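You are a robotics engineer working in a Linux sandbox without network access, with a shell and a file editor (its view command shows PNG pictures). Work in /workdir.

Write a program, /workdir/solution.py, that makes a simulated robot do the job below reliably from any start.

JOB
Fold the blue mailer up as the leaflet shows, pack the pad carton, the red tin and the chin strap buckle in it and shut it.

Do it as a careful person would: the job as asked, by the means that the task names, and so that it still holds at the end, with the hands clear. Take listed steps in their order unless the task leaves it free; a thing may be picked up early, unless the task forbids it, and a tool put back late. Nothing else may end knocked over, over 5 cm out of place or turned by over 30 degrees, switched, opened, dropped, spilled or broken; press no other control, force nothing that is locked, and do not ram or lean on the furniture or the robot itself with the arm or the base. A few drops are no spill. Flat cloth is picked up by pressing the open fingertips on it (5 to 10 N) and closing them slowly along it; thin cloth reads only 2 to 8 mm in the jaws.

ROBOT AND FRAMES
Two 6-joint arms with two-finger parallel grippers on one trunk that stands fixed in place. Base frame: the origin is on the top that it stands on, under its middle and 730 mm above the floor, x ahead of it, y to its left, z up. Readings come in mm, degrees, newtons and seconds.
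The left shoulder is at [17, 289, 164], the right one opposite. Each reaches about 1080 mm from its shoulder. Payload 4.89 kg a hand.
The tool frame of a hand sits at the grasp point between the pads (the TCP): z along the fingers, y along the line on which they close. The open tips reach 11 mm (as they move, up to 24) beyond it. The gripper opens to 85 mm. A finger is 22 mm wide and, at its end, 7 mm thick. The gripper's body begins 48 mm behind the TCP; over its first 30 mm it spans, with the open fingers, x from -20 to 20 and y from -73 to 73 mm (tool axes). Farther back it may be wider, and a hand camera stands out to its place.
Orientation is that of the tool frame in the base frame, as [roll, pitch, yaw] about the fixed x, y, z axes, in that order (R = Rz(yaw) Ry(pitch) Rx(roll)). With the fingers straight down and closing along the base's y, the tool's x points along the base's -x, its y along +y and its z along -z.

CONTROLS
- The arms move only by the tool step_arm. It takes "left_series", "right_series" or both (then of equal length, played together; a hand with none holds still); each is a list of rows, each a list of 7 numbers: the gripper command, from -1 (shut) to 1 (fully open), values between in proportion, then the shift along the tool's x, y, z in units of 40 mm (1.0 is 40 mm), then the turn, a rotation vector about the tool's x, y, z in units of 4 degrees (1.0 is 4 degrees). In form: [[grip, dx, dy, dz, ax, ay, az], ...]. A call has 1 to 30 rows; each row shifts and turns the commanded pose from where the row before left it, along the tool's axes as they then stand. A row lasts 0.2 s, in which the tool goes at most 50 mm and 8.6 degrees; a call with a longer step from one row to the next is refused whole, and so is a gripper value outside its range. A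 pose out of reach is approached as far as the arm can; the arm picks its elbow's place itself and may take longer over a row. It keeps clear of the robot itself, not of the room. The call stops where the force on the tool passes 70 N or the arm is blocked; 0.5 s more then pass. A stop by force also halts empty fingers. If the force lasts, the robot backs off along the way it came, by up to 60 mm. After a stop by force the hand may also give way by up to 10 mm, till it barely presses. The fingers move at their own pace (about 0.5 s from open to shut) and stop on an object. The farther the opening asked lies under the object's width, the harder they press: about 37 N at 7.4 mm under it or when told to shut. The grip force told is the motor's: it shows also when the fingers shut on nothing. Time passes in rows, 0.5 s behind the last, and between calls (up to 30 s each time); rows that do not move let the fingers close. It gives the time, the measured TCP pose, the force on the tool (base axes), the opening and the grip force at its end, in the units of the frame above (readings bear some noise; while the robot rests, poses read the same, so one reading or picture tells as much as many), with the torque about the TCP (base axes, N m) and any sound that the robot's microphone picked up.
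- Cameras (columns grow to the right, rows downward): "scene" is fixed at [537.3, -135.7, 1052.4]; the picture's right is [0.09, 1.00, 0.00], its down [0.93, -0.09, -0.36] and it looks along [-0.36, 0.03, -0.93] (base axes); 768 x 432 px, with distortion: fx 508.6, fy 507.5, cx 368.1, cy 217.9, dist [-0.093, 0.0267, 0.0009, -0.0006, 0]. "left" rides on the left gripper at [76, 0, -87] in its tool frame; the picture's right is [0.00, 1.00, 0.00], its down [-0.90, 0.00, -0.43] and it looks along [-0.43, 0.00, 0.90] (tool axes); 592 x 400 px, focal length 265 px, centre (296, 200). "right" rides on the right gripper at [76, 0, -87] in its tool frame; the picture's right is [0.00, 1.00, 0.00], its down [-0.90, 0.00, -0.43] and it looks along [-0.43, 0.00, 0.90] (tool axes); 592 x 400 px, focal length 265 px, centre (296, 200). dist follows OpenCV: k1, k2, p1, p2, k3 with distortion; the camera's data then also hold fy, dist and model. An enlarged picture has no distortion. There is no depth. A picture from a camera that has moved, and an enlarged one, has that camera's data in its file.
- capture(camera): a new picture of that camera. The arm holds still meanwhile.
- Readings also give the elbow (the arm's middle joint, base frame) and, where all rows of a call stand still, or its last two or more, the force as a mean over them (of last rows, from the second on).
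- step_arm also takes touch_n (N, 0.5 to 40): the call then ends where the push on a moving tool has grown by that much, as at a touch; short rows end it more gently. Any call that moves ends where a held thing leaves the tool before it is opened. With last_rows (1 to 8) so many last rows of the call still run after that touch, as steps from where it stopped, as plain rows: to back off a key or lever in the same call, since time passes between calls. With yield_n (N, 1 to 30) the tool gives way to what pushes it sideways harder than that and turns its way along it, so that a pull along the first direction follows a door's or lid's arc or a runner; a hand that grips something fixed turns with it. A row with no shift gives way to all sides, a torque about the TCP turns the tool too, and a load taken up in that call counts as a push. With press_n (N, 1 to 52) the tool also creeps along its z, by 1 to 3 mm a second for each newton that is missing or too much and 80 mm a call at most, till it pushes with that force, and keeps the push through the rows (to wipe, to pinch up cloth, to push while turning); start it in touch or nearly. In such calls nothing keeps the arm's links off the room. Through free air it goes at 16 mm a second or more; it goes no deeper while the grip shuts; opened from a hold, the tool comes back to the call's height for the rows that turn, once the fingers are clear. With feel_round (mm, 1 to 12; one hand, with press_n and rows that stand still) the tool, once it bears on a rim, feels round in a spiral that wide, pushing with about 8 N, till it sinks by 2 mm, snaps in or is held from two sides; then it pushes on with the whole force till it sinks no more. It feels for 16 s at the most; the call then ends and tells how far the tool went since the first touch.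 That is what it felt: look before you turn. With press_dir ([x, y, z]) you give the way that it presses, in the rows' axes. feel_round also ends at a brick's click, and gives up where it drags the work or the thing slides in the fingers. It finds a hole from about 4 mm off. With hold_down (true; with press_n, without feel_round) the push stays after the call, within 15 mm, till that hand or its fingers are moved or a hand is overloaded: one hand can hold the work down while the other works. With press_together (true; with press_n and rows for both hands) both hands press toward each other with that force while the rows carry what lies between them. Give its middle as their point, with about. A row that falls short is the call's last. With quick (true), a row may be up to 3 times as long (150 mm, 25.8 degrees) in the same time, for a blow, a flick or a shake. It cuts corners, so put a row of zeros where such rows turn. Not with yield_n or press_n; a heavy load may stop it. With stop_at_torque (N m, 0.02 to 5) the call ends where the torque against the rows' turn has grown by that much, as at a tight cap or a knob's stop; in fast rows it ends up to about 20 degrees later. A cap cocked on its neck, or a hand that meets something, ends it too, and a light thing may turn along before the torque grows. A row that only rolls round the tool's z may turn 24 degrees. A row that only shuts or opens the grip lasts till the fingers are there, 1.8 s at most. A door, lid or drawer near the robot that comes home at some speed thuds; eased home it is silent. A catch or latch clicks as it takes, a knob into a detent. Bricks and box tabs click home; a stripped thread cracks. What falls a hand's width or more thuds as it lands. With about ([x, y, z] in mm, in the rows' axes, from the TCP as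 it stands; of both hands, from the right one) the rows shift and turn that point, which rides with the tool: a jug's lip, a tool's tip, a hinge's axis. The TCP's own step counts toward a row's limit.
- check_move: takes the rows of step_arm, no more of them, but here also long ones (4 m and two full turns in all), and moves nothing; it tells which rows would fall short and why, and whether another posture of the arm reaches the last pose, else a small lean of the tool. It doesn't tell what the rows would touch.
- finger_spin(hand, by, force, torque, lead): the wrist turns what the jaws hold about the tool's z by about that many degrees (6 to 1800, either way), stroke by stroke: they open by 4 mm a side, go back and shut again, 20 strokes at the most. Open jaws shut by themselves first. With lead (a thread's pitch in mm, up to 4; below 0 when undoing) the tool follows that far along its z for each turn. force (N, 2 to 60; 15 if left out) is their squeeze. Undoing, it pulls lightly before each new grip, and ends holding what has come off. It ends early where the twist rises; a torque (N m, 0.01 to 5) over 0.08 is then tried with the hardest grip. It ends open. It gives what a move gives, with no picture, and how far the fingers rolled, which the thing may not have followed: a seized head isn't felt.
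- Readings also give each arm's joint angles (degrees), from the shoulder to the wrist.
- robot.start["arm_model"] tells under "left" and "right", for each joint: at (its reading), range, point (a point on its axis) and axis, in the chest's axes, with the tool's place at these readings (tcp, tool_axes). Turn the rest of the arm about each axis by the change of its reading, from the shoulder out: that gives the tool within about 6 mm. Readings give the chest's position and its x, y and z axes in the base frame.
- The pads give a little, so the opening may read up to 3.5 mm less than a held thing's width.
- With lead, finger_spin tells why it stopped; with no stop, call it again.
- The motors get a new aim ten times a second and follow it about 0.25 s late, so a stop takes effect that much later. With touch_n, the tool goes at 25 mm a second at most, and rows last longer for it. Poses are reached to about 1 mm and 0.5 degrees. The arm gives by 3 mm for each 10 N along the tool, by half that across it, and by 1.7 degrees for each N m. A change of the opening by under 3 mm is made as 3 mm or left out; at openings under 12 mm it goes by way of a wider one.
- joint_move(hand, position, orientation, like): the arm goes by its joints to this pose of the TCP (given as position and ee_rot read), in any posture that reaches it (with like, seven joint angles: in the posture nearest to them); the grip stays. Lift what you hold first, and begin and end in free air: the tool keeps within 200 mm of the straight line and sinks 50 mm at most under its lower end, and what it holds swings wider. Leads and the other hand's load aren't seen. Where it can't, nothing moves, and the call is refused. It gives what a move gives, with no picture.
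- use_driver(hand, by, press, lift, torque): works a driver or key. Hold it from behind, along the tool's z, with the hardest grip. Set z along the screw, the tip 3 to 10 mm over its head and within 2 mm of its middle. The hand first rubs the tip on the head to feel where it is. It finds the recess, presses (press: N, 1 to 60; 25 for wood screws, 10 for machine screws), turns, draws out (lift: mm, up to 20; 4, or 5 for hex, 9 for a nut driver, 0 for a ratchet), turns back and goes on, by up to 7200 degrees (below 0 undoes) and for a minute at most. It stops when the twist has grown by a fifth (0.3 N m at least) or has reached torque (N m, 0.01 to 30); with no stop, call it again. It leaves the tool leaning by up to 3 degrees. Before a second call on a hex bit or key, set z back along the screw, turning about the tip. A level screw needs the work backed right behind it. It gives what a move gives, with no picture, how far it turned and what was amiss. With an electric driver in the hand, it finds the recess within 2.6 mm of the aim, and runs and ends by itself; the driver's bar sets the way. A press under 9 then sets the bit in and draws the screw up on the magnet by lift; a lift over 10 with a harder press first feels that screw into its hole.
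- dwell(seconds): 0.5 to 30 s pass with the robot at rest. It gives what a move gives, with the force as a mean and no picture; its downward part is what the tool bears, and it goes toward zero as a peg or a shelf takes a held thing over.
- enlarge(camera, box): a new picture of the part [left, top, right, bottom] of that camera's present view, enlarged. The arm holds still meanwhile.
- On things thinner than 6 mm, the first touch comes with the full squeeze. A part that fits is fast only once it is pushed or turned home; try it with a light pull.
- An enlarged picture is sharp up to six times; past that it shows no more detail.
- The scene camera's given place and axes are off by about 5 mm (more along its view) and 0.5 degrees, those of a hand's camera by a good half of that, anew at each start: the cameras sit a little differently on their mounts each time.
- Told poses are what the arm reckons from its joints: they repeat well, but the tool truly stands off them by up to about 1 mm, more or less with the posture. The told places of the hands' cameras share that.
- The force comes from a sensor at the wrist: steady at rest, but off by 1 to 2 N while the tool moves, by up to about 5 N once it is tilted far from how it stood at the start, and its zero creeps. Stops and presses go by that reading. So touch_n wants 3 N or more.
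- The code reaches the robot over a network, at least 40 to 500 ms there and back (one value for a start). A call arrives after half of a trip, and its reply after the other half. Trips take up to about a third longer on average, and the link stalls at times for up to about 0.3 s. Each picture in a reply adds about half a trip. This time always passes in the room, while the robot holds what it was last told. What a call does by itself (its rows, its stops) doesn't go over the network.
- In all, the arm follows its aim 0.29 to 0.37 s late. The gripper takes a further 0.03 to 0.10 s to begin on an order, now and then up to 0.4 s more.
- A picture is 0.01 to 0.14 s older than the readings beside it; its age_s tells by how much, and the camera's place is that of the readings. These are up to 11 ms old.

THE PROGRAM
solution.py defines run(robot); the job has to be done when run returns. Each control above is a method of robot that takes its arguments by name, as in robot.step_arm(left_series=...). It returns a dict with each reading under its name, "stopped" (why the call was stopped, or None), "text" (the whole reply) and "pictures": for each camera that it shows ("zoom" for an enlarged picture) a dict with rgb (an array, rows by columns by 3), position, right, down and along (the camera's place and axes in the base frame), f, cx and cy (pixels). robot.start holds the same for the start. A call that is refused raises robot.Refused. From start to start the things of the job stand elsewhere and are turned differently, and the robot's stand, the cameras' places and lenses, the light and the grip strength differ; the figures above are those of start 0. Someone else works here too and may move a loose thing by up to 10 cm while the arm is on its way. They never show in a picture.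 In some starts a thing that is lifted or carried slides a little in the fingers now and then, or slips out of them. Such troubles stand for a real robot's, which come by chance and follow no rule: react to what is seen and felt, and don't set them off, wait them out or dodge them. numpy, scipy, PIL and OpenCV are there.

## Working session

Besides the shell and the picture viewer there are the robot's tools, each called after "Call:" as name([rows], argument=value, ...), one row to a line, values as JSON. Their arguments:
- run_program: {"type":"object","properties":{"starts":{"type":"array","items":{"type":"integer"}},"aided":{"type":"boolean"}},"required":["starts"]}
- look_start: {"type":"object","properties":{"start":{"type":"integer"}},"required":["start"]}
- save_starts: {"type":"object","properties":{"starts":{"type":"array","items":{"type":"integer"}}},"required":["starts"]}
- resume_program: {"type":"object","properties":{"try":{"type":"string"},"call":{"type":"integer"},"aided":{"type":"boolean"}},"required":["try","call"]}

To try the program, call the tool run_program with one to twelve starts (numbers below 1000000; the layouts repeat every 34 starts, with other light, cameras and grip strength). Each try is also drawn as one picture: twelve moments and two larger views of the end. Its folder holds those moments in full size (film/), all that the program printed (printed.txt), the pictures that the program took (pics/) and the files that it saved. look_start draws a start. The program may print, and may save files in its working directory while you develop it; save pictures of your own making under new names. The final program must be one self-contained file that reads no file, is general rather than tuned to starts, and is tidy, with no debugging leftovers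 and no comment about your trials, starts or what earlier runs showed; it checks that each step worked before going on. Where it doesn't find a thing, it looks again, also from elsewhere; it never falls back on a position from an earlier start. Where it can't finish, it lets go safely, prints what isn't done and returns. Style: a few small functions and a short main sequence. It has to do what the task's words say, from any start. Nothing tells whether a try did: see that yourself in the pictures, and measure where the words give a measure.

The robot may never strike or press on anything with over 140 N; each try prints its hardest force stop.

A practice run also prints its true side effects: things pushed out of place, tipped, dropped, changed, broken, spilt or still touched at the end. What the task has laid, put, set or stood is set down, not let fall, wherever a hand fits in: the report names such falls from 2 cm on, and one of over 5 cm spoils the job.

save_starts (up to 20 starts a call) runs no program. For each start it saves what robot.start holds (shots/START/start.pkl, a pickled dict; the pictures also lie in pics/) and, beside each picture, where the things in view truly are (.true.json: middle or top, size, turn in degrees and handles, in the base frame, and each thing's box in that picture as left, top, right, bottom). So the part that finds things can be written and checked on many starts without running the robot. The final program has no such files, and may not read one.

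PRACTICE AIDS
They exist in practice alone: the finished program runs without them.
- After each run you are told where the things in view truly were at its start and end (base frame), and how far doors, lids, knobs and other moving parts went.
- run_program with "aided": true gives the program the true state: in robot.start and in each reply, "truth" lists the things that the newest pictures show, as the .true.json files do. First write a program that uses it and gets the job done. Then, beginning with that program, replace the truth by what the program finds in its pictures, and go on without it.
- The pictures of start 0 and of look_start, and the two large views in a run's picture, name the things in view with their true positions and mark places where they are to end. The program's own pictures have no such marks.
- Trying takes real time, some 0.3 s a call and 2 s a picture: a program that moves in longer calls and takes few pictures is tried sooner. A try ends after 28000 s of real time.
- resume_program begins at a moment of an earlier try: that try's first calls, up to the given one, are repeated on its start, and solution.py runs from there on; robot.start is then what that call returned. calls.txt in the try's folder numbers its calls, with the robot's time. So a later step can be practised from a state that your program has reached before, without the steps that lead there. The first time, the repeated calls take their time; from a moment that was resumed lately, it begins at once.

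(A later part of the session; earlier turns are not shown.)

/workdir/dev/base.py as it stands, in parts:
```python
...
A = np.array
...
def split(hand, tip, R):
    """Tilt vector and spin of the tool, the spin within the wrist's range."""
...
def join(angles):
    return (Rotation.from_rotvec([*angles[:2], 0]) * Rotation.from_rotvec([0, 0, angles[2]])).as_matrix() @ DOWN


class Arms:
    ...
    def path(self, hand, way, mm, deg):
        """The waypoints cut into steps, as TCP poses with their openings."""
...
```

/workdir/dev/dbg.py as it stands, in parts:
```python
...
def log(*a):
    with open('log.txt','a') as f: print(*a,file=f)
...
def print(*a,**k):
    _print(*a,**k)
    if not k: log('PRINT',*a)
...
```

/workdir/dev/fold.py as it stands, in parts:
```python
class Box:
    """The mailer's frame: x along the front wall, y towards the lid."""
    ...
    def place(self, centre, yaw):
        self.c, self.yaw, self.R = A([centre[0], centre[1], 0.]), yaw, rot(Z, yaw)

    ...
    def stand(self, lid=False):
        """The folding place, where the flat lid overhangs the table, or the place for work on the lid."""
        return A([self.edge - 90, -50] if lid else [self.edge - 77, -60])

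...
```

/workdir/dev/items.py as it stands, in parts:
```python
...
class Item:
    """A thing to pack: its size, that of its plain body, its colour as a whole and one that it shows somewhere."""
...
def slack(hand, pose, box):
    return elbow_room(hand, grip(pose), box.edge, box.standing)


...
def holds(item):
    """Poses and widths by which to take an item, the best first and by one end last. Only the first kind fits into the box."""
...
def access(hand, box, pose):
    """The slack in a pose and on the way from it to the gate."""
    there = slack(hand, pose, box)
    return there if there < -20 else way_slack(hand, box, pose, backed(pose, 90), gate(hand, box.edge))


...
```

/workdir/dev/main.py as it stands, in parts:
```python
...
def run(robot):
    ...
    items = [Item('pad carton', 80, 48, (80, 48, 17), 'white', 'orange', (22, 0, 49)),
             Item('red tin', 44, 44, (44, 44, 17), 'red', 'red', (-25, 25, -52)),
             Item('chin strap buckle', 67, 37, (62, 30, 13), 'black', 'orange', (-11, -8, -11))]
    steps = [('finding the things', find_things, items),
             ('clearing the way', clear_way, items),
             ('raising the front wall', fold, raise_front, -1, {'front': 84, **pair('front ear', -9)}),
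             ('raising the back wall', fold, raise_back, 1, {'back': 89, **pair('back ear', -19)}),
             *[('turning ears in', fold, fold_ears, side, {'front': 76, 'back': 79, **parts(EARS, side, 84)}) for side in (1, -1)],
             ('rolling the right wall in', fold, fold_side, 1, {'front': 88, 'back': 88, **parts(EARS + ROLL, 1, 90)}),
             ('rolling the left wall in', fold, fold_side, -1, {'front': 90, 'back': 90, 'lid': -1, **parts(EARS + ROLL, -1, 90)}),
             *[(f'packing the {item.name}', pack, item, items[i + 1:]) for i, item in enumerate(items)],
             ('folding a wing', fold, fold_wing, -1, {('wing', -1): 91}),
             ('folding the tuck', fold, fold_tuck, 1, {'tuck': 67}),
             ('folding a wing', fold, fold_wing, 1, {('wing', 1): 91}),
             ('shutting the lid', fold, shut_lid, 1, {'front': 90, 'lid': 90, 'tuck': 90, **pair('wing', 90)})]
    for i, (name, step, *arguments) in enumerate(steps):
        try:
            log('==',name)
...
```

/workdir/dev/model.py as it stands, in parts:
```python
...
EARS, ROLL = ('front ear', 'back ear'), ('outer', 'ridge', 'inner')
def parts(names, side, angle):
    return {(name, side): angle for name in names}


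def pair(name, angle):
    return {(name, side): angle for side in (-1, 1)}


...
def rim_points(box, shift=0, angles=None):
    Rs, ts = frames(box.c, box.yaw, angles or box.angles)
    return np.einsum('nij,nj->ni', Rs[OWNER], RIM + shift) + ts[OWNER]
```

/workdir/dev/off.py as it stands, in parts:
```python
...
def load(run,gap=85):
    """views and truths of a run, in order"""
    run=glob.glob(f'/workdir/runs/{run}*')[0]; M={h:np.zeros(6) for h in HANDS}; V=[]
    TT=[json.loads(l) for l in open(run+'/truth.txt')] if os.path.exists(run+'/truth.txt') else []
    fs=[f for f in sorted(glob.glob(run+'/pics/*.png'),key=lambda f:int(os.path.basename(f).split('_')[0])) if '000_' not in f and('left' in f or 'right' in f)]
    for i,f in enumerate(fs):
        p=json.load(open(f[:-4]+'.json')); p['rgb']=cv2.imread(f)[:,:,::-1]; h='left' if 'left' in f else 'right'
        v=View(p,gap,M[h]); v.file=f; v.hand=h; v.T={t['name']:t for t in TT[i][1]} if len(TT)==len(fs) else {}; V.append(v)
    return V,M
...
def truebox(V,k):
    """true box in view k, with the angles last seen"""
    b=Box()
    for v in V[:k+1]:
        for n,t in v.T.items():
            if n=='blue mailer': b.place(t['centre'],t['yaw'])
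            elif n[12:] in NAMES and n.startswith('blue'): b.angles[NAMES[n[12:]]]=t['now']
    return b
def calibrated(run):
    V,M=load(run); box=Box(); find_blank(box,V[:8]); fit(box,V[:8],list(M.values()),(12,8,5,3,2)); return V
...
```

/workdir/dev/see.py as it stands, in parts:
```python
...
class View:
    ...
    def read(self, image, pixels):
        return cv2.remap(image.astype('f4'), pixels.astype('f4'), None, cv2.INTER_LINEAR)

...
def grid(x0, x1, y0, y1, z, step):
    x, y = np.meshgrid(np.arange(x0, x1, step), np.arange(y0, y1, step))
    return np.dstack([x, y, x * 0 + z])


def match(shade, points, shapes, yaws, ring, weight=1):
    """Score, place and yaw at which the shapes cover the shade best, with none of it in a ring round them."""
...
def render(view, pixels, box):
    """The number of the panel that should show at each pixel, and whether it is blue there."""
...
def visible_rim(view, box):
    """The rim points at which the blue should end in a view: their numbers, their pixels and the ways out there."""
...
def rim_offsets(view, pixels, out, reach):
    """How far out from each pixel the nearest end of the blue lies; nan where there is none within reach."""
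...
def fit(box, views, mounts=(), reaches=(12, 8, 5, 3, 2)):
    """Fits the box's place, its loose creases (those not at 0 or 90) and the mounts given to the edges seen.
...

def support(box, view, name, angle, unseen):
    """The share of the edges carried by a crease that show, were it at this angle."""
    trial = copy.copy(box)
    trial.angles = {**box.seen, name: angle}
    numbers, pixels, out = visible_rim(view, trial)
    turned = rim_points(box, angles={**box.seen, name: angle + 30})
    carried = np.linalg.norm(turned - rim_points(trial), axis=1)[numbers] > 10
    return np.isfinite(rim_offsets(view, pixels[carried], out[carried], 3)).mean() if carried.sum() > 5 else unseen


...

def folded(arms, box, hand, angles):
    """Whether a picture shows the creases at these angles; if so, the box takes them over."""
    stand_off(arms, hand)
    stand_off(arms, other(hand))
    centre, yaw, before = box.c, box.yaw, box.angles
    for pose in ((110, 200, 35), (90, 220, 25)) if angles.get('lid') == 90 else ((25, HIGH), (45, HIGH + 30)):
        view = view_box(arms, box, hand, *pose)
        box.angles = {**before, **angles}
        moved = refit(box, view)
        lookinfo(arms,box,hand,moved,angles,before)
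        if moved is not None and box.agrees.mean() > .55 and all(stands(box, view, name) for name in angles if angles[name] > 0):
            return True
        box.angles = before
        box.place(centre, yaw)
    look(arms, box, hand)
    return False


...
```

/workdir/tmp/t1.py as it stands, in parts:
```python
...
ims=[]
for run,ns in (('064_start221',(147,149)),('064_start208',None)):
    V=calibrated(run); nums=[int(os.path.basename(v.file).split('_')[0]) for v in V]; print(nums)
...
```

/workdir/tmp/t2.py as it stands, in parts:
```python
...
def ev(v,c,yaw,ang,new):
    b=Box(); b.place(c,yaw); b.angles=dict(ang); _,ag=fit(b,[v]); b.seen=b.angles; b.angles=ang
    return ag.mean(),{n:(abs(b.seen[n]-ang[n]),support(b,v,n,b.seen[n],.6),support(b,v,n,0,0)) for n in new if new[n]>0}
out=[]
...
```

```bash
cd /workdir; python3 - <<'EOF'
s=open('dev/see.py').read()
i,j=s.index('def support('),s.index('def folded(')
s=s[:i]+'''def support(box, view, name):
    """The share of the edges carried by a crease that show where they should."""
    numbers, pixels, out = visible_rim(view, box)
    turned = rim_points(box, angles={**box.angles, name: box.angles[name] + 30})
    carried = np.linalg.norm(turned - rim_points(box), axis=1)[numbers] > 10
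    return np.isfinite(rim_offsets(view, pixels[carried], out[carried], 3)).mean() if carried.sum() > 5 else 1


def left_behind(box, view, name):
    """The share of blue in the part of a view that a crease's panels would cover only if it were flat."""
    pixels, flat = grid(0, view.blue.shape[1], 0, view.blue.shape[0], 0, 5)[..., :2], copy.copy(box)
    flat.angles = {**box.angles, name: 0}
    only = (render(view, pixels, flat)[0] >= 0) & (render(view, pixels, box)[0] < 0) & (view.read(view.clear, pixels) > .99)
    return view.read(view.blue, pixels)[only].sum() / (only.sum() + 5)


def stands(box, view, name):
    """Whether the last fit found a crease at its angle, and the view bears that out."""
    seen = copy.copy(box)
    seen.angles = box.seen
    return abs(box.seen[name] - box.angles[name]) < 15 and support(seen, view, name) > .5 and left_behind(seen, view, name) < .4


'''+s[j:]
open('dev/see.py','w').write(s)
s=open('tmp/t2.py').read()
s=s.replace("b.seen=b.angles; b.angles=ang","b.seen=b.angles").replace("support(b,v,n,b.seen[n],.6),support(b,v,n,0,0)","support(b,v,n),left_behind(b,v,n)")
open('tmp/t2.py','w').write(s)
EOF
R=$(ls runs | grep -E "^(058|064)"); (python3 tmp/t2.py tmp/s1.pkl $(echo $R | cut -d' ' -f1-10) & python3 tmp/t2.py tmp/s2.pkl $(echo $R | cut -d' ' -f11-); wait)
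cat > tmp/t3.py <<'EOF'
import pickle,numpy as np
D=pickle.load(open('/workdir/tmp/s1.pkl','rb'))+pickle.load(open('/workdir/tmp/s2.pkl','rb'))
for i in range(10):
  for kind in('pos','neg'):
    S=[d for d in D if d[2]==i and d[3]==kind]
    if not S: continue
    a=sorted(((min(s for dd,s,f in d[4][1].values()),d[0][-3:],d[1]) for d in S),reverse=kind=='neg')
    b=sorted(((*max((f,str(n)) for n,(dd,s,f) in d[4][1].items()),d[0][-3:],d[1]) for d in S),reverse=kind=='pos')
    k=3 if i not in(1,5) or kind=='neg' else 5
    print(f'{i} {kind} n={len(S)} support',' '.join(f'{s:.2f}@{r}#{n}' for s,r,n in a[:k]),'| behind',' '.join(f'{s:.2f}{nm}@{r}#{n}' for s,nm,r,n in b[:k]).replace("'",""))
EOF
python3 tmp/t3.py
```

```text
0 pos n=19 support 0.81@t21#66 0.82@221#83 0.85@209#82 | behind 0.00front@206#66 0.00front@t26#80 0.00front@t21#66
1 pos n=24 support 0.43@221#173 0.44@221#175 0.57@221#137 0.61@221#135 0.66@221#116 | behind 0.07back@221#135 0.04back@221#173 0.02back@219#83 0.01back@221#175 0.00back@t25#116
1 neg n=19 support 0.36@t58#80 0.16@235#79 0.16@213#65 | behind 0.21back@208#50 0.44back@t58#80 0.47back@t11#66
2 pos n=18 support 0.70@t18#127 0.75@219#111 0.80@210#127 | behind 0.04back@219#111 0.02back@206#127 0.00front@t58#141
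2 neg n=19 support 0.35@t10#83 0.32@t25#116 0.30@t26#113 | behind 0.34(front ear, 1)@208#83 0.40(back ear, 1)@209#115 0.41(back ear, 1)@232#99
3 pos n=19 support 0.70@210#154 0.70@213#153 0.70@219#138 | behind 0.00front@t58#168 0.00front@t26#168 0.00front@t25#171
3 neg n=18 support 0.00@t58#141 0.00@t26#141 0.00@t25#144 | behind 0.24(front ear, -1)@t58#141 0.27(front ear, -1)@204#127 0.28(front ear, -1)@208#111
4 pos n=18 support 0.81@t21#194 0.83@232#195 0.84@236#194 | behind 0.03(ridge, 1)@210#194 0.03(ridge, 1)@t18#194 0.02(ridge, 1)@219#179
4 neg n=18 support 0.06@t26#168 0.06@t25#171 0.06@t21#154 | behind 0.87(outer, 1)@t10#138 0.90(outer, 1)@208#138 0.91(outer, 1)@232#154
5 pos n=25 support 0.00@236#208 0.05@236#206 0.65@208#256 0.66@208#215 0.67@208#213 | behind 0.96(outer, -1)@236#208 0.95(outer, -1)@236#206 0.01back@t21#227 0.00front@t58#243 0.00front@t26#242
5 neg n=18 support 0.06@t58#209 0.06@t21#194 0.06@t18#194 | behind 0.89(outer, -1)@t11#193 0.89(outer, -1)@210#194 0.90(outer, -1)@208#180
6 pos n=16 support 0.86@236#358 0.88@t25#327 0.92@t10#323 | behind 0.00(wing, -1)@t58#359 0.00(wing, -1)@t26#338 0.00(wing, -1)@t25#327
6 neg n=18 support 0.78@t18#227 0.78@235#240 0.78@209#245 | behind 0.70(wing, -1)@208#213 0.71(wing, -1)@206#227 0.71(wing, -1)@235#240
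7 pos n=16 support 0.93@209#379 0.93@t11#376 0.95@204#360 | behind 0.04tuck@t58#382 0.01tuck@t18#346 0.01tuck@t10#346
7 neg n=16 support 0.16@209#356 0.14@219#324 0.14@t11#353 | behind 0.84tuck@204#337 0.84tuck@t26#338 0.85tuck@206#321
8 pos n=16 support 0.83@t21#383 0.83@t25#372 0.85@t11#398 | behind 0.00(wing, 1)@t58#404 0.00(wing, 1)@t26#383 0.00(wing, 1)@t25#372
8 neg n=16 support 0.88@219#347 0.78@t18#346 0.78@217#363 | behind 0.71(wing, 1)@204#360 0.73(wing, 1)@t10#346 0.74(wing, 1)@t11#376
9 pos n=16 support 0.91@t11#430 1.00@204#414 1.00@206#398 | behind 0.00(wing, 1)@217#417 0.00(wing, 1)@210#448 0.00tuck@t58#436
9 neg n=16 support 1.00@t58#404 1.00@t26#383 1.00@t25#372 | behind 0.82lid@209#401 0.82lid@t25#372 0.82lid@t58#404
```

```bash
cd /workdir; sed -i 's/left_behind(seen, view, name) < .4/left_behind(seen, view, name) < .3/' dev/see.py; cat > tmp/t4.py <<'EOF'
import sys; sys.path.insert(0,'/workdir/dev')
from off import *
E=int(sys.argv[1]); box=Box(); box.edge=E; box.place(box.stand(),-72); box.standing=np.zeros((1,4))
it=Item('chin strap buckle', 67, 37)
print('edge',E,'  worst/best over yaws of the best rating; x from -60')
for y in range(540,60,-30):
    row=[]
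    for x in range(-60,271,30):
        if np.hypot(x-60,y-420)<105 or np.hypot(x,y)<85: row.append('    .   '); continue
        r=[]
        for yaw in (0,45,90,135):
            it.c,it.yaw=A([x,y]),yaw; b=-99
            for p,w in sorted(holds(it),key=lambda h:-slack('left',h[0],box))[:5]:
                b=max(b,access('left',box,p))
                if b>7: break
            r.append(min(b,9))
        row.append(f'{min(r):4.0f}/{max(r):3.0f}')
    print(f'{y:4d}',' '.join(row))
EOF
python3 tmp/t4.py 350 > tmp/o1.txt & python3 tmp/t4.py 400 > tmp/o2.txt; wait; cat tmp/o1.txt tmp/o2.txt; grep -h "MOVED.*\(tin\|carton\|buckle\)" runs/0[3-6]*/log.txt | awk '{print}' | python3 -c "
import sys,re
for l in sys.stdin:
    v=re.findall(r'\[([^\]]*)\]',l); a,b=[[float(x) for x in s.split(',')] for s in v[:2]]
    if a[2]<10 and b[2]<10 and abs(a[2]-b[2])<1 and (a[0]-b[0])**2+(a[1]-b[1])**2>400: print(l.split()[1],l.split('[')[0].split()[-1],a[:2],b[:2],end=' | ')
"
```

```text
edge 350   worst/best over yaws of the best rating; x from -60
 540  -72/-69  -73/-71  -75/-71  -70/-70  -69/-49  -78/-68  -72/-69  -75/-72  -70/-56  -75/-64  -68/-66  -67/-65
 510  -75/-70  -75/-58  -72/-26     .        .        .     -71/-22  -72/-22  -68/-22  -72/-45  -69/-56  -72/-67
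 480  -71/-70  -71/-21     .        .        .        .        .     -67/-26  -77/-20  -67/-32  -70/-44  -75/-59
 450  -75/-70     .        .        .        .        .        .        .     -32/ -5  -26/-17  -26/-21  -46/-24
 420  -73/-11     .        .        .        .        .        .        .     -32/ -5  -32/  1  -16/  1  -23/  9
 390  -11/ -3     .        .        .        .        .        .        .     -14/  4   -3/  9   -0/  9  -12/  9
 360   -9/ -1  -11/ -1     .        .        .        .        .     -21/  6    1/  9    9/  9    9/  9    0/  9
 330   -2/  0    1/  7  -12/ -4     .        .        .     -11/  9    2/  9    9/  9    9/  9    9/  9    9/  9
 300   -9/ -5  -13/  5   -5/  5   -1/  4   -6/  9    5/  9    9/  9    9/  9    9/  9    9/  9    9/  9    9/  9
 270  -23/  3  -10/  2  -19/  7   -4/  9    9/  9    9/  9    9/  9    9/  9    9/  9    9/  9    9/  9    9/  9
 240  -23/  9  -11/  9   -4/  9    9/  9    9/  9    9/  9    9/  9    9/  9    9/  9    9/  9    9/  9    9/  9
 210  -36/  9   -5/  9  -10/  9    8/  9    9/  9    9/  9    9/  9    9/  9    9/  9    9/  9    9/  9    9/  9
 180   -3/  5    9/  9    9/  9    9/  9    9/  9    9/  9    9/  9    9/  9    9/  9    9/  9    9/  9    9/  9
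 150   -9/  9    5/  9    9/  9    9/  9    9/  9    9/  9    9/  9    9/  9    9/  9    9/  9    9/  9    9/  9
 120  -15/ -6  -11/ -3    5/  9   -3/  9   -1/  9    9/  9    9/  9    9/  9    9/  9    9/  9    9/  9    9/  9
  90  -20/-14  -12/-11   -4/  1   -3/  9    9/  9    9/  9    9/  9    9/  9    9/  9    9/  9    9/  9    9/  9
edge 400   worst/best over yaws of the best rating; x from -60
 540  -73/-65  -69/-67  -72/-68  -68/-66  -66/-30  -63/-49  -68/-54  -64/-50  -67/-46  -71/-45  -68/-38  -72/-46
 510  -69/-67  -69/-45  -64/-26     .        .        .     -41/-21  -50/-28  -57/-21  -75/-38  -62/-30  -70/-34
 480  -70/-68  -66/-21     .        .        .        .        .     -32/-26  -46/-20  -55/-21  -62/-18  -60/-22
 450  -74/-66     .        .        .        .        .        .        .     -28/  5  -15/  9  -21/ -4  -21/-16
 420  -68/-10     .        .        .        .        .        .        .     -30/  9  -16/  9  -16/  4   -6/  9
 390   -9/ -7     .        .        .        .        .        .        .     -14/  9   -3/  9    9/  9    9/  9
 360  -13/ -4  -12/-11     .        .        .        .        .     -21/  9    1/  9    9/  9    9/  9    9/  9
 330   -8/ -6    1/  3  -12/ -9     .        .        .     -11/  9    2/  9    9/  9    9/  9    9/  9    9/  9
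 300  -23/-15  -27/ -4  -13/ -3   -1/  4   -6/  9    5/  9    9/  9    9/  9    9/  9    9/  9    9/  9    9/  9
 270  -28/  3  -18/  2  -22/  7   -1/  9    9/  9    9/  9    9/  9    9/  9    9/  9    9/  9    9/  9    9/  9
 240  -32/  9  -13/  9   -2/  9    9/  9    9/  9    9/  9    9/  9    9/  9    9/  9    9/  9    9/  9    9/  9
 210  -34/  9   -7/  9  -12/  9    9/  9    9/  9    9/  9    9/  9    9/  9    9/  9    9/  9    9/  9    9/  9
 180   -3/  5    9/  9    8/  9    9/  9    9/  9    9/  9    9/  9    9/  9    9/  9    9/  9    9/  9    9/  9
 150  -13/  9    5/  9    9/  9    9/  9    9/  9    9/  9    9/  9    9/  9    9/  9    9/  9    9/  9    9/  9
 120  -15/ -6  -11/ -3    5/  9   -3/  9   -6/  9    9/  9    9/  9    9/  9    9/  9    9/  9    9/  9    9/  9
  90  -20/-14  -12/-11   -4/  1   -3/  9    9/  9    9/  9    9/  9    9/  9    9/  9    9/  9    9/  9    9/  9
23 tin [348.0, 203.0] [353.0, 255.0] | 225 carton [296.0, -295.0] [237.0, -312.0] | 298 tin [291.0, -26.0] [284.0, 1.0] | 23 buckle [332.0, 166.0] [301.0, 164.0] | 340 buckle [161.0, 295.0] [150.0, 355.0] | 341 buckle [150.0, 355.0] [142.0, 392.0] | 287 buckle [124.0, 220.0] [49.0, 188.0] | 233 carton [264.0, -371.0] [320.0, -387.0] | 255 buckle [129.0, 293.0] [206.0, 273.0] | 321 buckle [197.0, 136.0] [148.0, 203.0] | 344 buckle [225.0, 139.0] [246.0, 184.0] | 234 carton [333.0, -307.0] [311.0, -253.0] | 24 tin [81.0, 88.0] [93.0, 160.0] | 238 carton [171.0, -344.0] [215.0, -385.0] | 274 buckle [104.0, 225.0] [161.0, 190.0] | 301 buckle [84.0, 182.0] [53.0, 225.0] | 302 buckle [53.0, 225.0] [31.0, 257.0] | 
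```

```bash
cd /workdir; cat > tmp/t5.py <<'EOF'
import sys,re; sys.path.insert(0,'/workdir/dev')
from off import *
S=[{'front': 84, **pair('front ear', -9)},{'back': 89, **pair('back ear', -19)},*[{'front': 76, 'back': 79, **parts(EARS, side, 84)} for side in (1,-1)],{'front': 88, 'back': 88, **parts(EARS + ROLL, 1, 90)}]
for run in ['064_start236','064_start208','064_start204','064_start213','064_start232','058_start10','058_start25']:
    V=calibrated(run); d=glob.glob(f'/workdir/runs/{run}*')[0]; TT=[json.loads(l)[0] for l in open(d+'/truth.txt')]; side=0; o=[]
    for l in open(d+'/log.txt'):
        if l.startswith('=='): side=1 if 'right wall' in l else -1 if 'left wall' in l else 0; cnt=0; 
        m=re.match(r'#(\d+) (LOOK|CHECK)',l)
        if m and side and (m.group(2)=='LOOK' and cnt<2):
            cnt+=1; k=TT.index(int(m.group(1))); t=truebox(V,k); b=Box(); b.place(t.c,t.yaw)
            for s in S[:4+(side<0)]: b.angles.update(s)
            b.angles['outer',side]=29; fit(b,[V[k]])
            o.append(f"#{m.group(1)} {side} true {t.angles.get(('outer',side))} seen {b.angles['outer',side]:.0f} sup {support(b,V[k],('outer',side)):.2f} beh {left_behind(b,V[k],('outer',side)):.2f}")
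        if m and m.group(2)=='CHECK' and side==1:
            k=TT.index(int(m.group(1))); t=truebox(V,k); b=Box(); b.place(t.c,t.yaw)
            for s in S: b.angles.update(s)
            b.angles['outer',-1]=29; fit(b,[V[k]]); o.append(f"FLAT seen {b.angles['outer',-1]:.0f} sup {support(b,V[k],('outer',-1)):.2f} beh {left_behind(b,V[k],('outer',-1)):.2f}")
    print(run[-3:],' | '.join(o))
EOF
python3 tmp/t5.py
```

```text
236 #164 1 true 0.0 seen 29 sup 1.00 beh 0.00 | #171 1 true 0.0 seen 28 sup 1.00 beh 0.00 | FLAT seen 23 sup 0.31 beh 0.00 | #210 -1 true 18.7 seen 18 sup 1.00 beh 0.00 | #221 -1 true 18.7 seen 28 sup 1.00 beh 0.00
208 #150 1 true 0.0 seen 29 sup 1.00 beh 0.00 | #157 1 true 0.0 seen 27 sup 1.00 beh 0.00 | FLAT seen 30 sup 0.29 beh 0.00 | #190 -1 true 0.1 seen 27 sup 1.00 beh 0.00 | #217 -1 true 89.6 seen 29 sup 0.00 beh 0.00
204 #164 1 true 0.0 seen 28 sup 1.00 beh 0.00 | #171 1 true 0.0 seen 26 sup 1.00 beh 0.00 | FLAT seen 31 sup 0.29 beh 0.00 | #205 -1 true 0.3 seen 27 sup 1.00 beh 0.00
213 #163 1 true 0.2 seen 27 sup 1.00 beh 0.00 | #170 1 true 0.2 seen 26 sup 1.00 beh 0.00 | FLAT seen 29 sup 0.29 beh 0.00 | #203 -1 true 0.3 seen 28 sup 1.00 beh 0.00
232 #164 1 true 0.0 seen 27 sup 1.00 beh 0.00 | #171 1 true 0.0 seen 26 sup 1.00 beh 0.00 | FLAT seen 28 sup 0.29 beh 0.00 | #205 -1 true 0.2 seen 29 sup 1.00 beh 0.00
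t10 #148 1 true 0.0 seen 29 sup 1.00 beh 0.00 | #155 1 true 0.0 seen 28 sup 1.00 beh 0.00 | FLAT seen 30 sup 0.29 beh 0.00 | #189 -1 true 0.2 seen 29 sup 1.00 beh 0.00
t25 #181 1 true 0.0 seen 26 sup 1.00 beh 0.00 | #188 1 true 0.0 seen 26 sup 1.00 beh 0.00 | FLAT seen 30 sup 0.29 beh 0.00 | #222 -1 true 0.2 seen 27 sup 1.00 beh 0.00
```

```bash
cd /workdir && wc -l dev/*.py && cat dev/base.py
```

```text
  168 dev/base.py
   79 dev/dbg.py
   87 dev/dry.py
   87 dev/dryw.py
   39 dev/e10.py
    5 dev/e11.py
   19 dev/e12.py
   14 dev/e13.py
   13 dev/e14.py
   10 dev/e15.py
   14 dev/e16.py
   14 dev/e17.py
   17 dev/e5.py
   20 dev/e6.py
    6 dev/e7.py
   26 dev/e8.py
   17 dev/e9.py
   20 dev/final.py
  338 dev/fold.py
  339 dev/items.py
   38 dev/kin.py
   77 dev/lid.py
   56 dev/main.py
   72 dev/model.py
   37 dev/off.py
  268 dev/see.py
   16 dev/sweep.py
   14 dev/tile.py
 1910 total
import copy
import re

import numpy as np
import cv2
from scipy.optimize import least_squares, minimize
from scipy.spatial.distance import cdist
from scipy.spatial.transform import Rotation

A = np.array
X, Y, Z = np.eye(3)
HANDS = ('left', 'right')
HIGH = 250
DOWN = np.diag([-1., 1., -1.])
SIGN = {'left': 1, 'right': -1}
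SHOULDER = {hand: A([60., 420 * sign, 164]) for hand, sign in SIGN.items()}


class Failed(Exception):
    """A step did not work."""


def unit(v):
    return A(v, float) / np.linalg.norm(v)


def rot(axis, deg):
    return Rotation.from_rotvec(unit(axis) * np.radians(deg)).as_matrix()


def cos(deg):
    return np.cos(np.radians(deg))


def sin(deg):
    return np.sin(np.radians(deg))


def tool(z, x):
    """Tool axes with the fingers along z and the camera towards x."""
    z = unit(z)
    x = unit(x - z * np.dot(x, z))
    return np.column_stack([x, np.cross(z, x), z])


def lean(towards, deg, camera):
    """Fingers down, camera as given, then the hand tilted to one side."""
    return rot(np.cross(Z, towards), deg) @ tool(-Z, camera)


def tip_length(gap):
    """How far the fingertips reach beyond the TCP at this opening."""
    return np.sqrt(57.5 ** 2 - (gap / 2 - 5.7) ** 2) - 33


def other(hand):
    return HANDS[hand == 'left']


def bearing(hand, tip, R):
    """The direction of the arm's plane, in degrees."""
    x, y, _ = tip - 260 * R[:, 2] - SHOULDER[hand]
    return np.degrees(np.arctan2(y, x) + SIGN[hand] * np.arcsin(min(134 / np.hypot(x, y), 1)))


def wrap(angle, middle=0):
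    return (angle - middle + 180) % 360 - 180 + middle


def split(hand, tip, R):
    """Tilt vector and spin of the tool, the spin within the wrist's range."""
    axis = np.cross(-Z, R[:, 2])
    tilt = axis / max(np.linalg.norm(axis), 1e-9) * np.arccos(np.clip(-R[2, 2], -1, 1))
    x = Rotation.from_rotvec(-tilt).apply(R[:, 0])
    spin = wrap(np.degrees(np.arctan2(-x[1], -x[0])), bearing(hand, tip, R))
    return A([tilt[0], tilt[1], np.radians(spin)])


def join(angles):
    return (Rotation.from_rotvec([*angles[:2], 0]) * Rotation.from_rotvec([0, 0, angles[2]])).as_matrix() @ DOWN


class Arms:
    """Moves the hands along waypoints (fingertip position, axes, opening)."""

    def __init__(self, robot):
        self.robot = robot
        self.now = robot.start
        self.gap = {h: min(self.opening(h), 85) for h in HANDS}
        self.aim = {h: self.tcp(h) for h in HANDS}
        self.pressed, self.laden, self.gripping, self.clicks = set(), set(), {}, 0
        self.mount = {h: np.zeros(6) for h in HANDS}

    def tcp(self, hand):
        R = Rotation.from_euler('xyz', self.now[hand + '_ee_rot'], degrees=True).as_matrix()
        return A(self.now[hand + '_position'], float), R

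    def tip(self, hand):
        p, R = self.tcp(hand)
        return p + R[:, 2] * tip_length(self.opening(hand))

    def opening(self, hand):
        return self.now[hand + '_finger_gap']

    def here(self, hand, shift=(0, 0, 0), gap=None):
        """The waypoint of the pose last aimed at, shifted or with another opening."""
        (p, R), gap = self.aim[hand], self.gap[hand] if gap is None else gap
        return p + R[:, 2] * tip_length(gap) + shift, R, gap

    def path(self, hand, way, mm, deg):
        """The waypoints cut into steps, as TCP poses with their openings."""
        p, R = self.aim[hand]
        steps = []
        for tip, R1, gap in way:
            tip0 = p + R[:, 2] * tip_length(gap)
            a0, a1 = split(hand, tip0, R), split(hand, tip, R1)
            turn = np.degrees(np.linalg.norm(a1 - a0))
            n = int(max(np.linalg.norm(tip - tip0) / mm, turn / deg) - 1e-3) + 1
            for t in np.arange(1, n + 1) / n:
                R = join(a0 + (a1 - a0) * t)
                p = tip0 + (tip - tip0) * t - R[:, 2] * tip_length(gap)
                steps.append((p, R, gap))
        return steps

    def rows(self, hand, steps):
        rows = []
        for q, Q, gap in steps:
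            p, R = self.aim[hand]
            turn = Rotation.from_matrix(R.T @ Q).as_rotvec(degrees=True)
            rows.append([float(v) for v in (gap / 42.5 - 1, *R.T @ (q - p) / 40, *turn / 4)])
            self.aim[hand], self.gap[hand] = (q, Q), gap
        return rows

    def sync(self, *hands):
        self.aim.update({h: self.tcp(h) for h in hands})

    def move(self, ways, mm=42, deg=7.5, **options):
        """Plays the ways of one or both hands; a stop that was not asked for fails."""
        paths = {h: self.path(h, way, mm, deg) for h, way in ways.items()}
        n = max(map(len, paths.values()))
        for i in range(0, n, 30):
            series = {h + '_series': self.rows(h, (path + path[-1:] * n)[i:min(i + 30, n)]) for h, path in paths.items()}
            self.now = self.robot.step_arm(**series, **options)
            self.clicks += str(self.now.get('heard')).count('click')
            stopped = self.now['stopped'] or ('out of reach' in self.now['text'] and 'a pose is out of reach')
            if stopped or 'press_n' in options:
                self.sync(*ways)
            if stopped and 'left the tool' in stopped and ('press_n' in options or not self.gripping.keys() & ways):
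                row = i + int(re.search(r'row (\d+)', stopped).group(1)) - 1
                rest = {h: [(p + R[:, 2] * tip_length(gap), R, gap) for p, R, gap in path[row:] or path[-1:]]
                        for h, path in paths.items()}
                return self.move(rest, mm, deg, **options)
            if stopped and 'as was asked' in stopped:
                return True
            if stopped:
                raise Failed(stopped)
        return False

    def go(self, hand, *way, **options):
        return self.move({hand: way}, **options)

    def press(self, hand, direction, newtons, *way, **options):
        along = self.aim[hand][1].T @ unit(direction)
        self.pressed.add(hand)
        return self.go(hand, *way, press_n=newtons, press_dir=along.tolist(), **options)

    def wait(self, seconds):
        self.now = self.robot.dwell(seconds=seconds)
```

```bash
cd /workdir && cat dev/fold.py
```

```text
class Box:
    """The mailer's frame: x along the front wall, y towards the lid."""

    def __init__(self):
        self.angles, self.edge = {}, None
        self.place((0, 0), 0)

    def place(self, centre, yaw):
        self.c, self.yaw, self.R = A([centre[0], centre[1], 0.]), yaw, rot(Z, yaw)

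    def at(self, tip, R, gap=0):
        return self.c + self.R @ A(tip, float), self.R @ R, gap

    def stand(self, lid=False):
        """The folding place, where the flat lid overhangs the table, or the place for work on the lid."""
        return A([self.edge - 90, -50] if lid else [self.edge - 77, -60])

    def hand(self, side):
        return HANDS[int(side * self.R[1, 0] < 0)]

    def side(self, hand):
        return 1 if hand == self.hand(1) else -1


def wall(end, angle):
    """Foot, direction upwards and inner normal of the front (-1) or back (1) wall."""
    return A([0, end * 56.5, 1.5]), end * Y * cos(angle) + Z * sin(angle), Z * cos(angle) - end * Y * sin(angle)


def against(point, push, R):
    """The place of shut fingertips that push on a point of a panel."""
    return point - push * (np.abs(push @ R[:, :2]) @ [11, 7.5]), R


def above(point, height):
    return A([point[0][0], point[0][1], height]), *point[1:]


def drawn_back(point, mm):
    return point[0] - point[1][:, 2] * mm, *point[1:]


def leave(arms, hand, *shifts):
    """Takes a pressing hand off its work, into free air."""
    arms.go(hand, *[arms.here(hand, shift) for shift in shifts], mm=20)
    arms.sync(hand)
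    arms.pressed.discard(hand)


def let_go(arms, hand, gap=25):
    """Opens the fingers and draws back: by the way that the hand came, if it has taken the front wall."""
    arms.sync(hand)
    arms.pressed.discard(hand)
    arms.laden.discard(hand)
    shifts = [[0, 0, 0]] * 3 + arms.gripping.pop(hand, [[0, 0, -70]])
    arms.go(hand, *[arms.here(hand, arms.aim[hand][1] @ shift, gap) for shift in shifts], mm=20)


def release(arms, hand):
    if hand in arms.gripping:
        let_go(arms, hand)
    if hand in arms.pressed:
        leave(arms, hand, 30 * Z)


def risen(arms, hand):
    """The waypoint straight above a hand, clear of the lid, with the hand upright."""
    tip, R, gap = above(arms.here(hand), HIGH)
    return tip, join(split(hand, tip, R) * Z), gap


def rise(arms, hand):
    release(arms, hand)
    if arms.here(hand)[0][2] < HIGH - 5:
        arms.go(hand, risen(arms, hand))


def stand_off(arms, hand):
    place = A([460, 300, HIGH] if hand == 'left' else [430, -320, HIGH])
    if np.linalg.norm(arms.here(hand)[0] - place) > 5:
        rise(arms, hand)
        arms.go(hand, (place, DOWN, 0))


def recover(arms, box):
    """After a mishap: sets down what a hand carries, lets go and draws both hands back, by the gate where it is tight."""
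    for hand in HANDS:
        for _ in range(3):
            try:
                arms.sync(hand)
                if hand in arms.laden and arms.opening(hand) > 25:
                    arms.go(hand, above(arms.here(hand), 3), mm=5, touch_n=5)
                if arms.here(hand)[0][2] < HIGH - 5:
                    let_go(arms, hand, min(arms.opening(hand) + 15, 85))
                    if box.edge and elbow_room(hand, risen(arms, hand), box.edge) < 0:
                        go_home(arms, box, hand, pose_of(arms.here(hand)))
                rise(arms, hand)
                break
            except Failed as error:
                print(f'Drawing the {hand} hand back: {error}')


def attempt(arms, action, box, *arguments):
    """Gives what an action gives, or None, with the hands drawn back, if it is interrupted."""
    try:
        return action(arms, box, *arguments)
    except Failed as error:
        print(f'Interrupted: {error}')
        recover(arms, box)


def persist(arms, action, *arguments):
    """Gives what an action gives, at the second go if the first is interrupted."""
    result = attempt(arms, lambda *given: [action(*given)], *arguments)
    return result[0] if result else action(arms, *arguments)


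def travel(arms, hand, goal, height):
    """Up, across and down to 15 mm short of the goal, the rest slowly."""
    release(arms, hand)
    here = arms.here(hand)
    arms.go(hand, above(here, max(height, here[0][2])), above(goal, max(height, goal[0][2])), above(goal, goal[0][2] + 15))
    arms.sync(hand)
    arms.go(hand, goal, mm=6)


def hold(arms, hand, point, newtons, height=None):
    """Keeps the box down with shut fingertips on a point."""
    travel(arms, hand, point, height or max(100, arms.here(hand)[0][2]))
    arms.press(hand, -Z, newtons, *[arms.here(hand)] * 5, hold_down=True)


def front_grip(box, side, slant):
    """The place and axes of a grip on the front wall, slanting to one side but keeping off a folded wing."""
    foot, up, _ = wall(-1, np.clip(box.angles['front'], 86, 89))
    aside = 12 if ('wing', side) in box.angles else 28
    return foot + side * aside * X + (34 if slant else 30) * up, tool(-up - side * X * slant, side * X)


def take_front(arms, box, side, slant=.45):
    hand, (tip, R) = box.hand(side), front_grip(box, side, slant)
    shifts = A([[0, -30, 48], [0, -5, 42], [0, 0, 0]] if ('wing', side) in box.angles else [-55 * R[:, 2], [0, 0, 0]])
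    travel(arms, hand, box.at(tip + shifts[0], R, 38), max(100, arms.here(hand)[0][2]))
    arms.go(hand, *[box.at(tip + shift, R, 38) for shift in shifts[1:]], mm=20)
    arms.gripping[hand] = list(shifts[::-1] @ R)
    arms.go(hand, *[box.at(tip, R)] * 3)
    show(arms,box,'gripped',hand[0])
    if not 1.2 < arms.opening(hand) < 6:
        raise Failed('the front wall is not in the fingers')


def turn_box(arms, box, hand, place, yaw, slant=.45):
    """Takes the box by its front wall, slides it to a place and turns it there."""
    side, way = box.side(hand), []
    take_front(arms, box, side, slant)
    for angle in np.linspace(box.yaw, yaw, 2 + int(abs(yaw - box.yaw) / 15)):
        box.place(place, angle)
        way.append(box.at(*front_grip(box, side, slant)))
    arms.go(hand, *way, mm=22, deg=5.5)


def settle(arms, box):
    """Brings the box to the folding place unless it stands there."""
    for _ in range(4):
        if np.linalg.norm(box.c[:2] - box.stand() - [4, 0]) < 12 and abs(box.yaw + 72) < 6:
            return
        stand_off(arms, 'left')
        turn_box(arms, box, 'right', box.stand(), -72, 0)
        look(arms, box, 'right')
    raise Failed('the mailer is not at the folding place')


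def pry(arms, box, hand, u):
    """Lifts the flat front wall by a fingertip pushed against its cut edge."""
    travel(arms, hand, box.at([u, -138, 3.5], tool(-Z, Y)), 100)
    arms.go(hand, arms.here(hand, -7 * Z), mm=.7, touch_n=4)
    arms.go(hand, arms.here(hand, .4 * Z), arms.here(hand, box.R @ [0, 4, .4]), mm=4)
    arms.press(hand, box.R @ Y, 14, *[arms.here(hand)] * 7)
    up = lambda angle: box.R @ wall(-1, angle)[1]
    for a in range(0, 75, 15):
        arms.press(hand, -up(a + 5), 14, *[arms.here(hand, 62.5 * (up(b) - up(a))) for b in range(a + 3, a + 16, 3)])
    show(arms,box,'pry',hand[0])
    if arms.tip(hand)[2] < 25:
        raise Failed('the front wall has slipped off the finger')
    box.angles = {'front': 45}
    leave(arms, hand, box.R @ [0, -20, 8], box.R @ [0, -55, -5])


def sweep(box, hinge, flat, up, reach, R):
    """The fingertips' waypoint on a panel's outer face, by its angle and a distance from it."""
    def at(angle, off=0):
        out, push = flat * cos(angle) + up * sin(angle), up * cos(angle) - flat * sin(angle)
        return box.at(*against(hinge + reach * out - (1.5 + off) * push, push, R(angle)))
    return at


def overfold(arms, hand, at, first, top, last, seconds=5):
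    """Folds a panel well past its place, so that it springs back to it."""
    arms.go(hand, *[at(a) for a in np.linspace(first, top, int((top - first) / 8))], mm=15)
    arms.wait(seconds)
    arms.go(hand, *[at(a) for a in np.linspace(top, last, int((top - last) / 10))], mm=15)


def raise_front(arms, box, side):
    hand = box.hand(side)
    def pin(u, v, tilt):
        points = [box.at([-side * u, v, 8], lean(ahead * Y - side * X, tilt, -side * X)) for ahead in (.35, -.2, -.8)]
        return roomiest(other(hand), box, points, 15)
    stand_off(arms, hand)
    hold(arms, other(hand), pin(35, 15, 18), 48, 150)
    look(arms, box, hand)
    if 'front' not in box.angles:
        pry(arms, box, hand, side * 27)
    hold(arms, other(hand), pin(65, 38, 15), 35, 30)
    R = tool(-wall(-1, 55)[1], Y)
    arms.go(hand, *[box.at([side * 40, -135, z], R) for z in (arms.here(hand)[0][2], 20)])
    overfold(arms, hand, sweep(box, A([side * 40, -56.5, 1.5]), -Y, Z, 48, lambda angle: R), 40, 155, 65)
    arms.go(hand, box.at([side * 40, -115, 60], R))


def raise_back(arms, box, side):
    """Reaches under the lid where it overhangs the table and swings the back wall up."""
    settle(arms, box)
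    hand = box.hand(side)
    def at(angle, u, off=0):
        foot, up, inward = wall(1, angle)
        R = tool(-wall(1, min(angle - 47, 50))[1] - .55 * X, X)
        return box.at(*against(foot + u * X + np.interp(angle, [0, 50], [62, 45]) * up - (1.5 + off) * inward, inward, R))
    arms.go(hand, box.at([220, 120, 130], tool(-Z, X)))
    hold(arms, other(hand), box.at([-50, -22, 8], lean(-X, 15, -X)), 35)
    arms.go(hand, box.at([260, 170, -20], tool(-wall(1, -10)[1] - .55 * X, X)), at(0, 200, 45), at(0, 40, 45), at(0, 40, 15))
    arms.go(hand, *[at(a, 40 - a / 2.5) for a in range(0, 91, 15)], mm=10)
    arms.wait(2)
    arms.go(hand, *[at(a, 5) for a in (70, 50, 30)], at(30, -40), mm=12)
    hold(arms, other(hand), box.at([-190, 0, 8], lean(1.5 * Y - X, 20, -X)), 45)
    overfold(arms, hand, lambda a: at(a, -40), 45, 162, 65, 16)
    arms.go(hand, at(65, -40, 40), at(90, 220, 70))


def fold_ears(arms, box, side):
    settle(arms, box)
    hand = box.hand(side)
    stand_off(arms, hand)
    hold(arms, other(hand), box.at([-side * 45, -8, 8], lean(-side * X, 15, -side * X)), 46)
    look(arms, box, hand)
    for end, room in ((-1, 26), (1, 22)):
        foot, up, inward = wall(end, 85)
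        def R(angle):
            out = side * X if end < 0 else rot(-side * Z, np.clip(angle, 0, 90)) @ X * side
            return tool(-Z - side * X * .18 - out * (0 if end < 0 else np.interp(angle, [15, 80], [.45, .2])), out)
        at = sweep(box, foot + side * 90 * X + 36 * up, side * X, inward, 38, R)
        travel(arms, hand, drawn_back(at(-15, room), 60), 100)
        arms.go(hand, at(-15, room))
        overfold(arms, hand, at, -15, 152, 70)
        arms.go(hand, drawn_back(at(70), 60))


def tilt_side(arms, box, side):
    """Tips the box over by its front wall, so that the table creases an outer side wall."""
    hand, hinge, (point, R) = box.hand(-side), A([side * 93.3, 0, 1.5]), front_grip(box, -side, .45)
    def at(angle):
        turn = rot(Y, side * angle)
        return box.at(hinge + turn @ (point - hinge) + [-side * angle, 0, min(angle / 3, 3)], turn @ R)
    arms.go(hand, *[at(a) for a in np.linspace(5, 62, 12)], mm=15, deg=5)
    arms.wait(3)
    arms.go(hand, *[at(a) for a in (55, 45, 35, 25, 15, 9, 5, 2, 0)], mm=15, deg=5)
    box.angles = {**box.angles, ('outer', side): 29}


def nudge_back(arms, box, side):
    """Pushes the back wall upright by a wing, so that the side wall passes its ear."""
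    hand = box.hand(side)
    at = sweep(box, A([side * 128, 56.5, 1.5]), Y, Z, 128, lambda angle: tool(-Z, side * X))
    travel(arms, hand, at(90, 69), 230)
    arms.go(hand, at(90), at(90), mm=12); state(arms,box,hand,'B','lid','rW')
    arms.go(hand, at(90, 30), above(at(90, 30), 230))


def raise_side(arms, box, side):
    """Stands the side flap up and creases it along the top of the wall."""
    hand = box.hand(side)
    def at(u, z, tilt=14):
        R = lean(side * X, tilt, -side * X)
        return box.at(A([side * u, 0, z]) - R[:, 0] * 11, R)
    travel(arms, hand, at(228, 35, 8), 130)
    arms.go(hand, *[at(*p) for p in ((203, 45), (182, 77), (155, 98), (123, 111), (96, 112), (97, 82), (78, 79), (62, 75), (55, 69))], mm=12)
    arms.go(hand, at(100, 100, 8), at(180, 100, 0))


def roll_side(arms, box, side):
    """Rolls the inner wall over the ears with one finger while the other backs the outer wall."""
    hand = box.hand(side)
    def at(u, z, tilt=0, gap=45):
        R = lean(side * X, tilt, -Y)
        return box.at(A([side * u, 0, z]) - R[:, 1] * np.sign(R[0, 1]) * side * gap / 2, R, gap)
    arms.go(hand, at(230, 80))
    arms.go(hand, at(192, 72, 12), at(150, 58, 22), at(125, 55, 22), at(97, 55, 22), mm=12)
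    arms.go(hand, at(96, 52), at(96, 28), mm=4, deg=3)
    arms.go(hand, *[at(95.5, z, 0, gap) for z, gap in ((28, 35), (19, 30), (12, 25), (14, 17), (16, 10)) for _ in range(2)])
    for z in (16, 20, 24):
        arms.go(hand, at(95.5, z, 0, 0)); show(arms,box,'pinched',hand[0])
        if arms.opening(hand) < 12:
            break
    arms.press(hand, -Z, 42, *[arms.here(hand)] * 8); show(arms,box,'rolled',hand[0])
    let_go(arms, hand)
    arms.go(hand, above(arms.here(hand), 90))


def press_ridge(arms, box, side, v, newtons):
    hand, at = box.hand(side), lambda z: box.at([side * 89, v, z], tool(-Z, -Y))
    arms.go(hand, at(90), at(90))
    arms.go(hand, at(72), mm=6)
    arms.press(hand, -Z, newtons, *[arms.here(hand)] * 10); show(arms,box,'ridge',hand[0])
    leave(arms, hand, 30 * Z)


def fold_side(arms, box, side):
    """Rolls a side wall in and presses on it till both of its tabs have clicked."""
    settle(arms, box)
    hand, clicks = box.hand(side), arms.clicks
    stand_off(arms, hand)
    take_front(arms, box, -side)
    if ('outer', side) not in box.angles:
        tilt_side(arms, box, side)
    arms.press(other(hand), -Z, 15, *[arms.here(other(hand))] * 5, hold_down=True)
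    look(arms, box, hand)
    if box.angles['back'] < 85:
        nudge_back(arms, box, side)
        look(arms, box, hand)
    raise_side(arms, box, side)
    box.angles = {**box.angles, **parts(ROLL, side, 48)}
    roll_side(arms, box, side)
    for v, newtons in ((0, 18), (-22, 28), (15, 28)):
        press_ridge(arms, box, side, v, newtons)
        if arms.clicks >= clicks + 2:
            break
```

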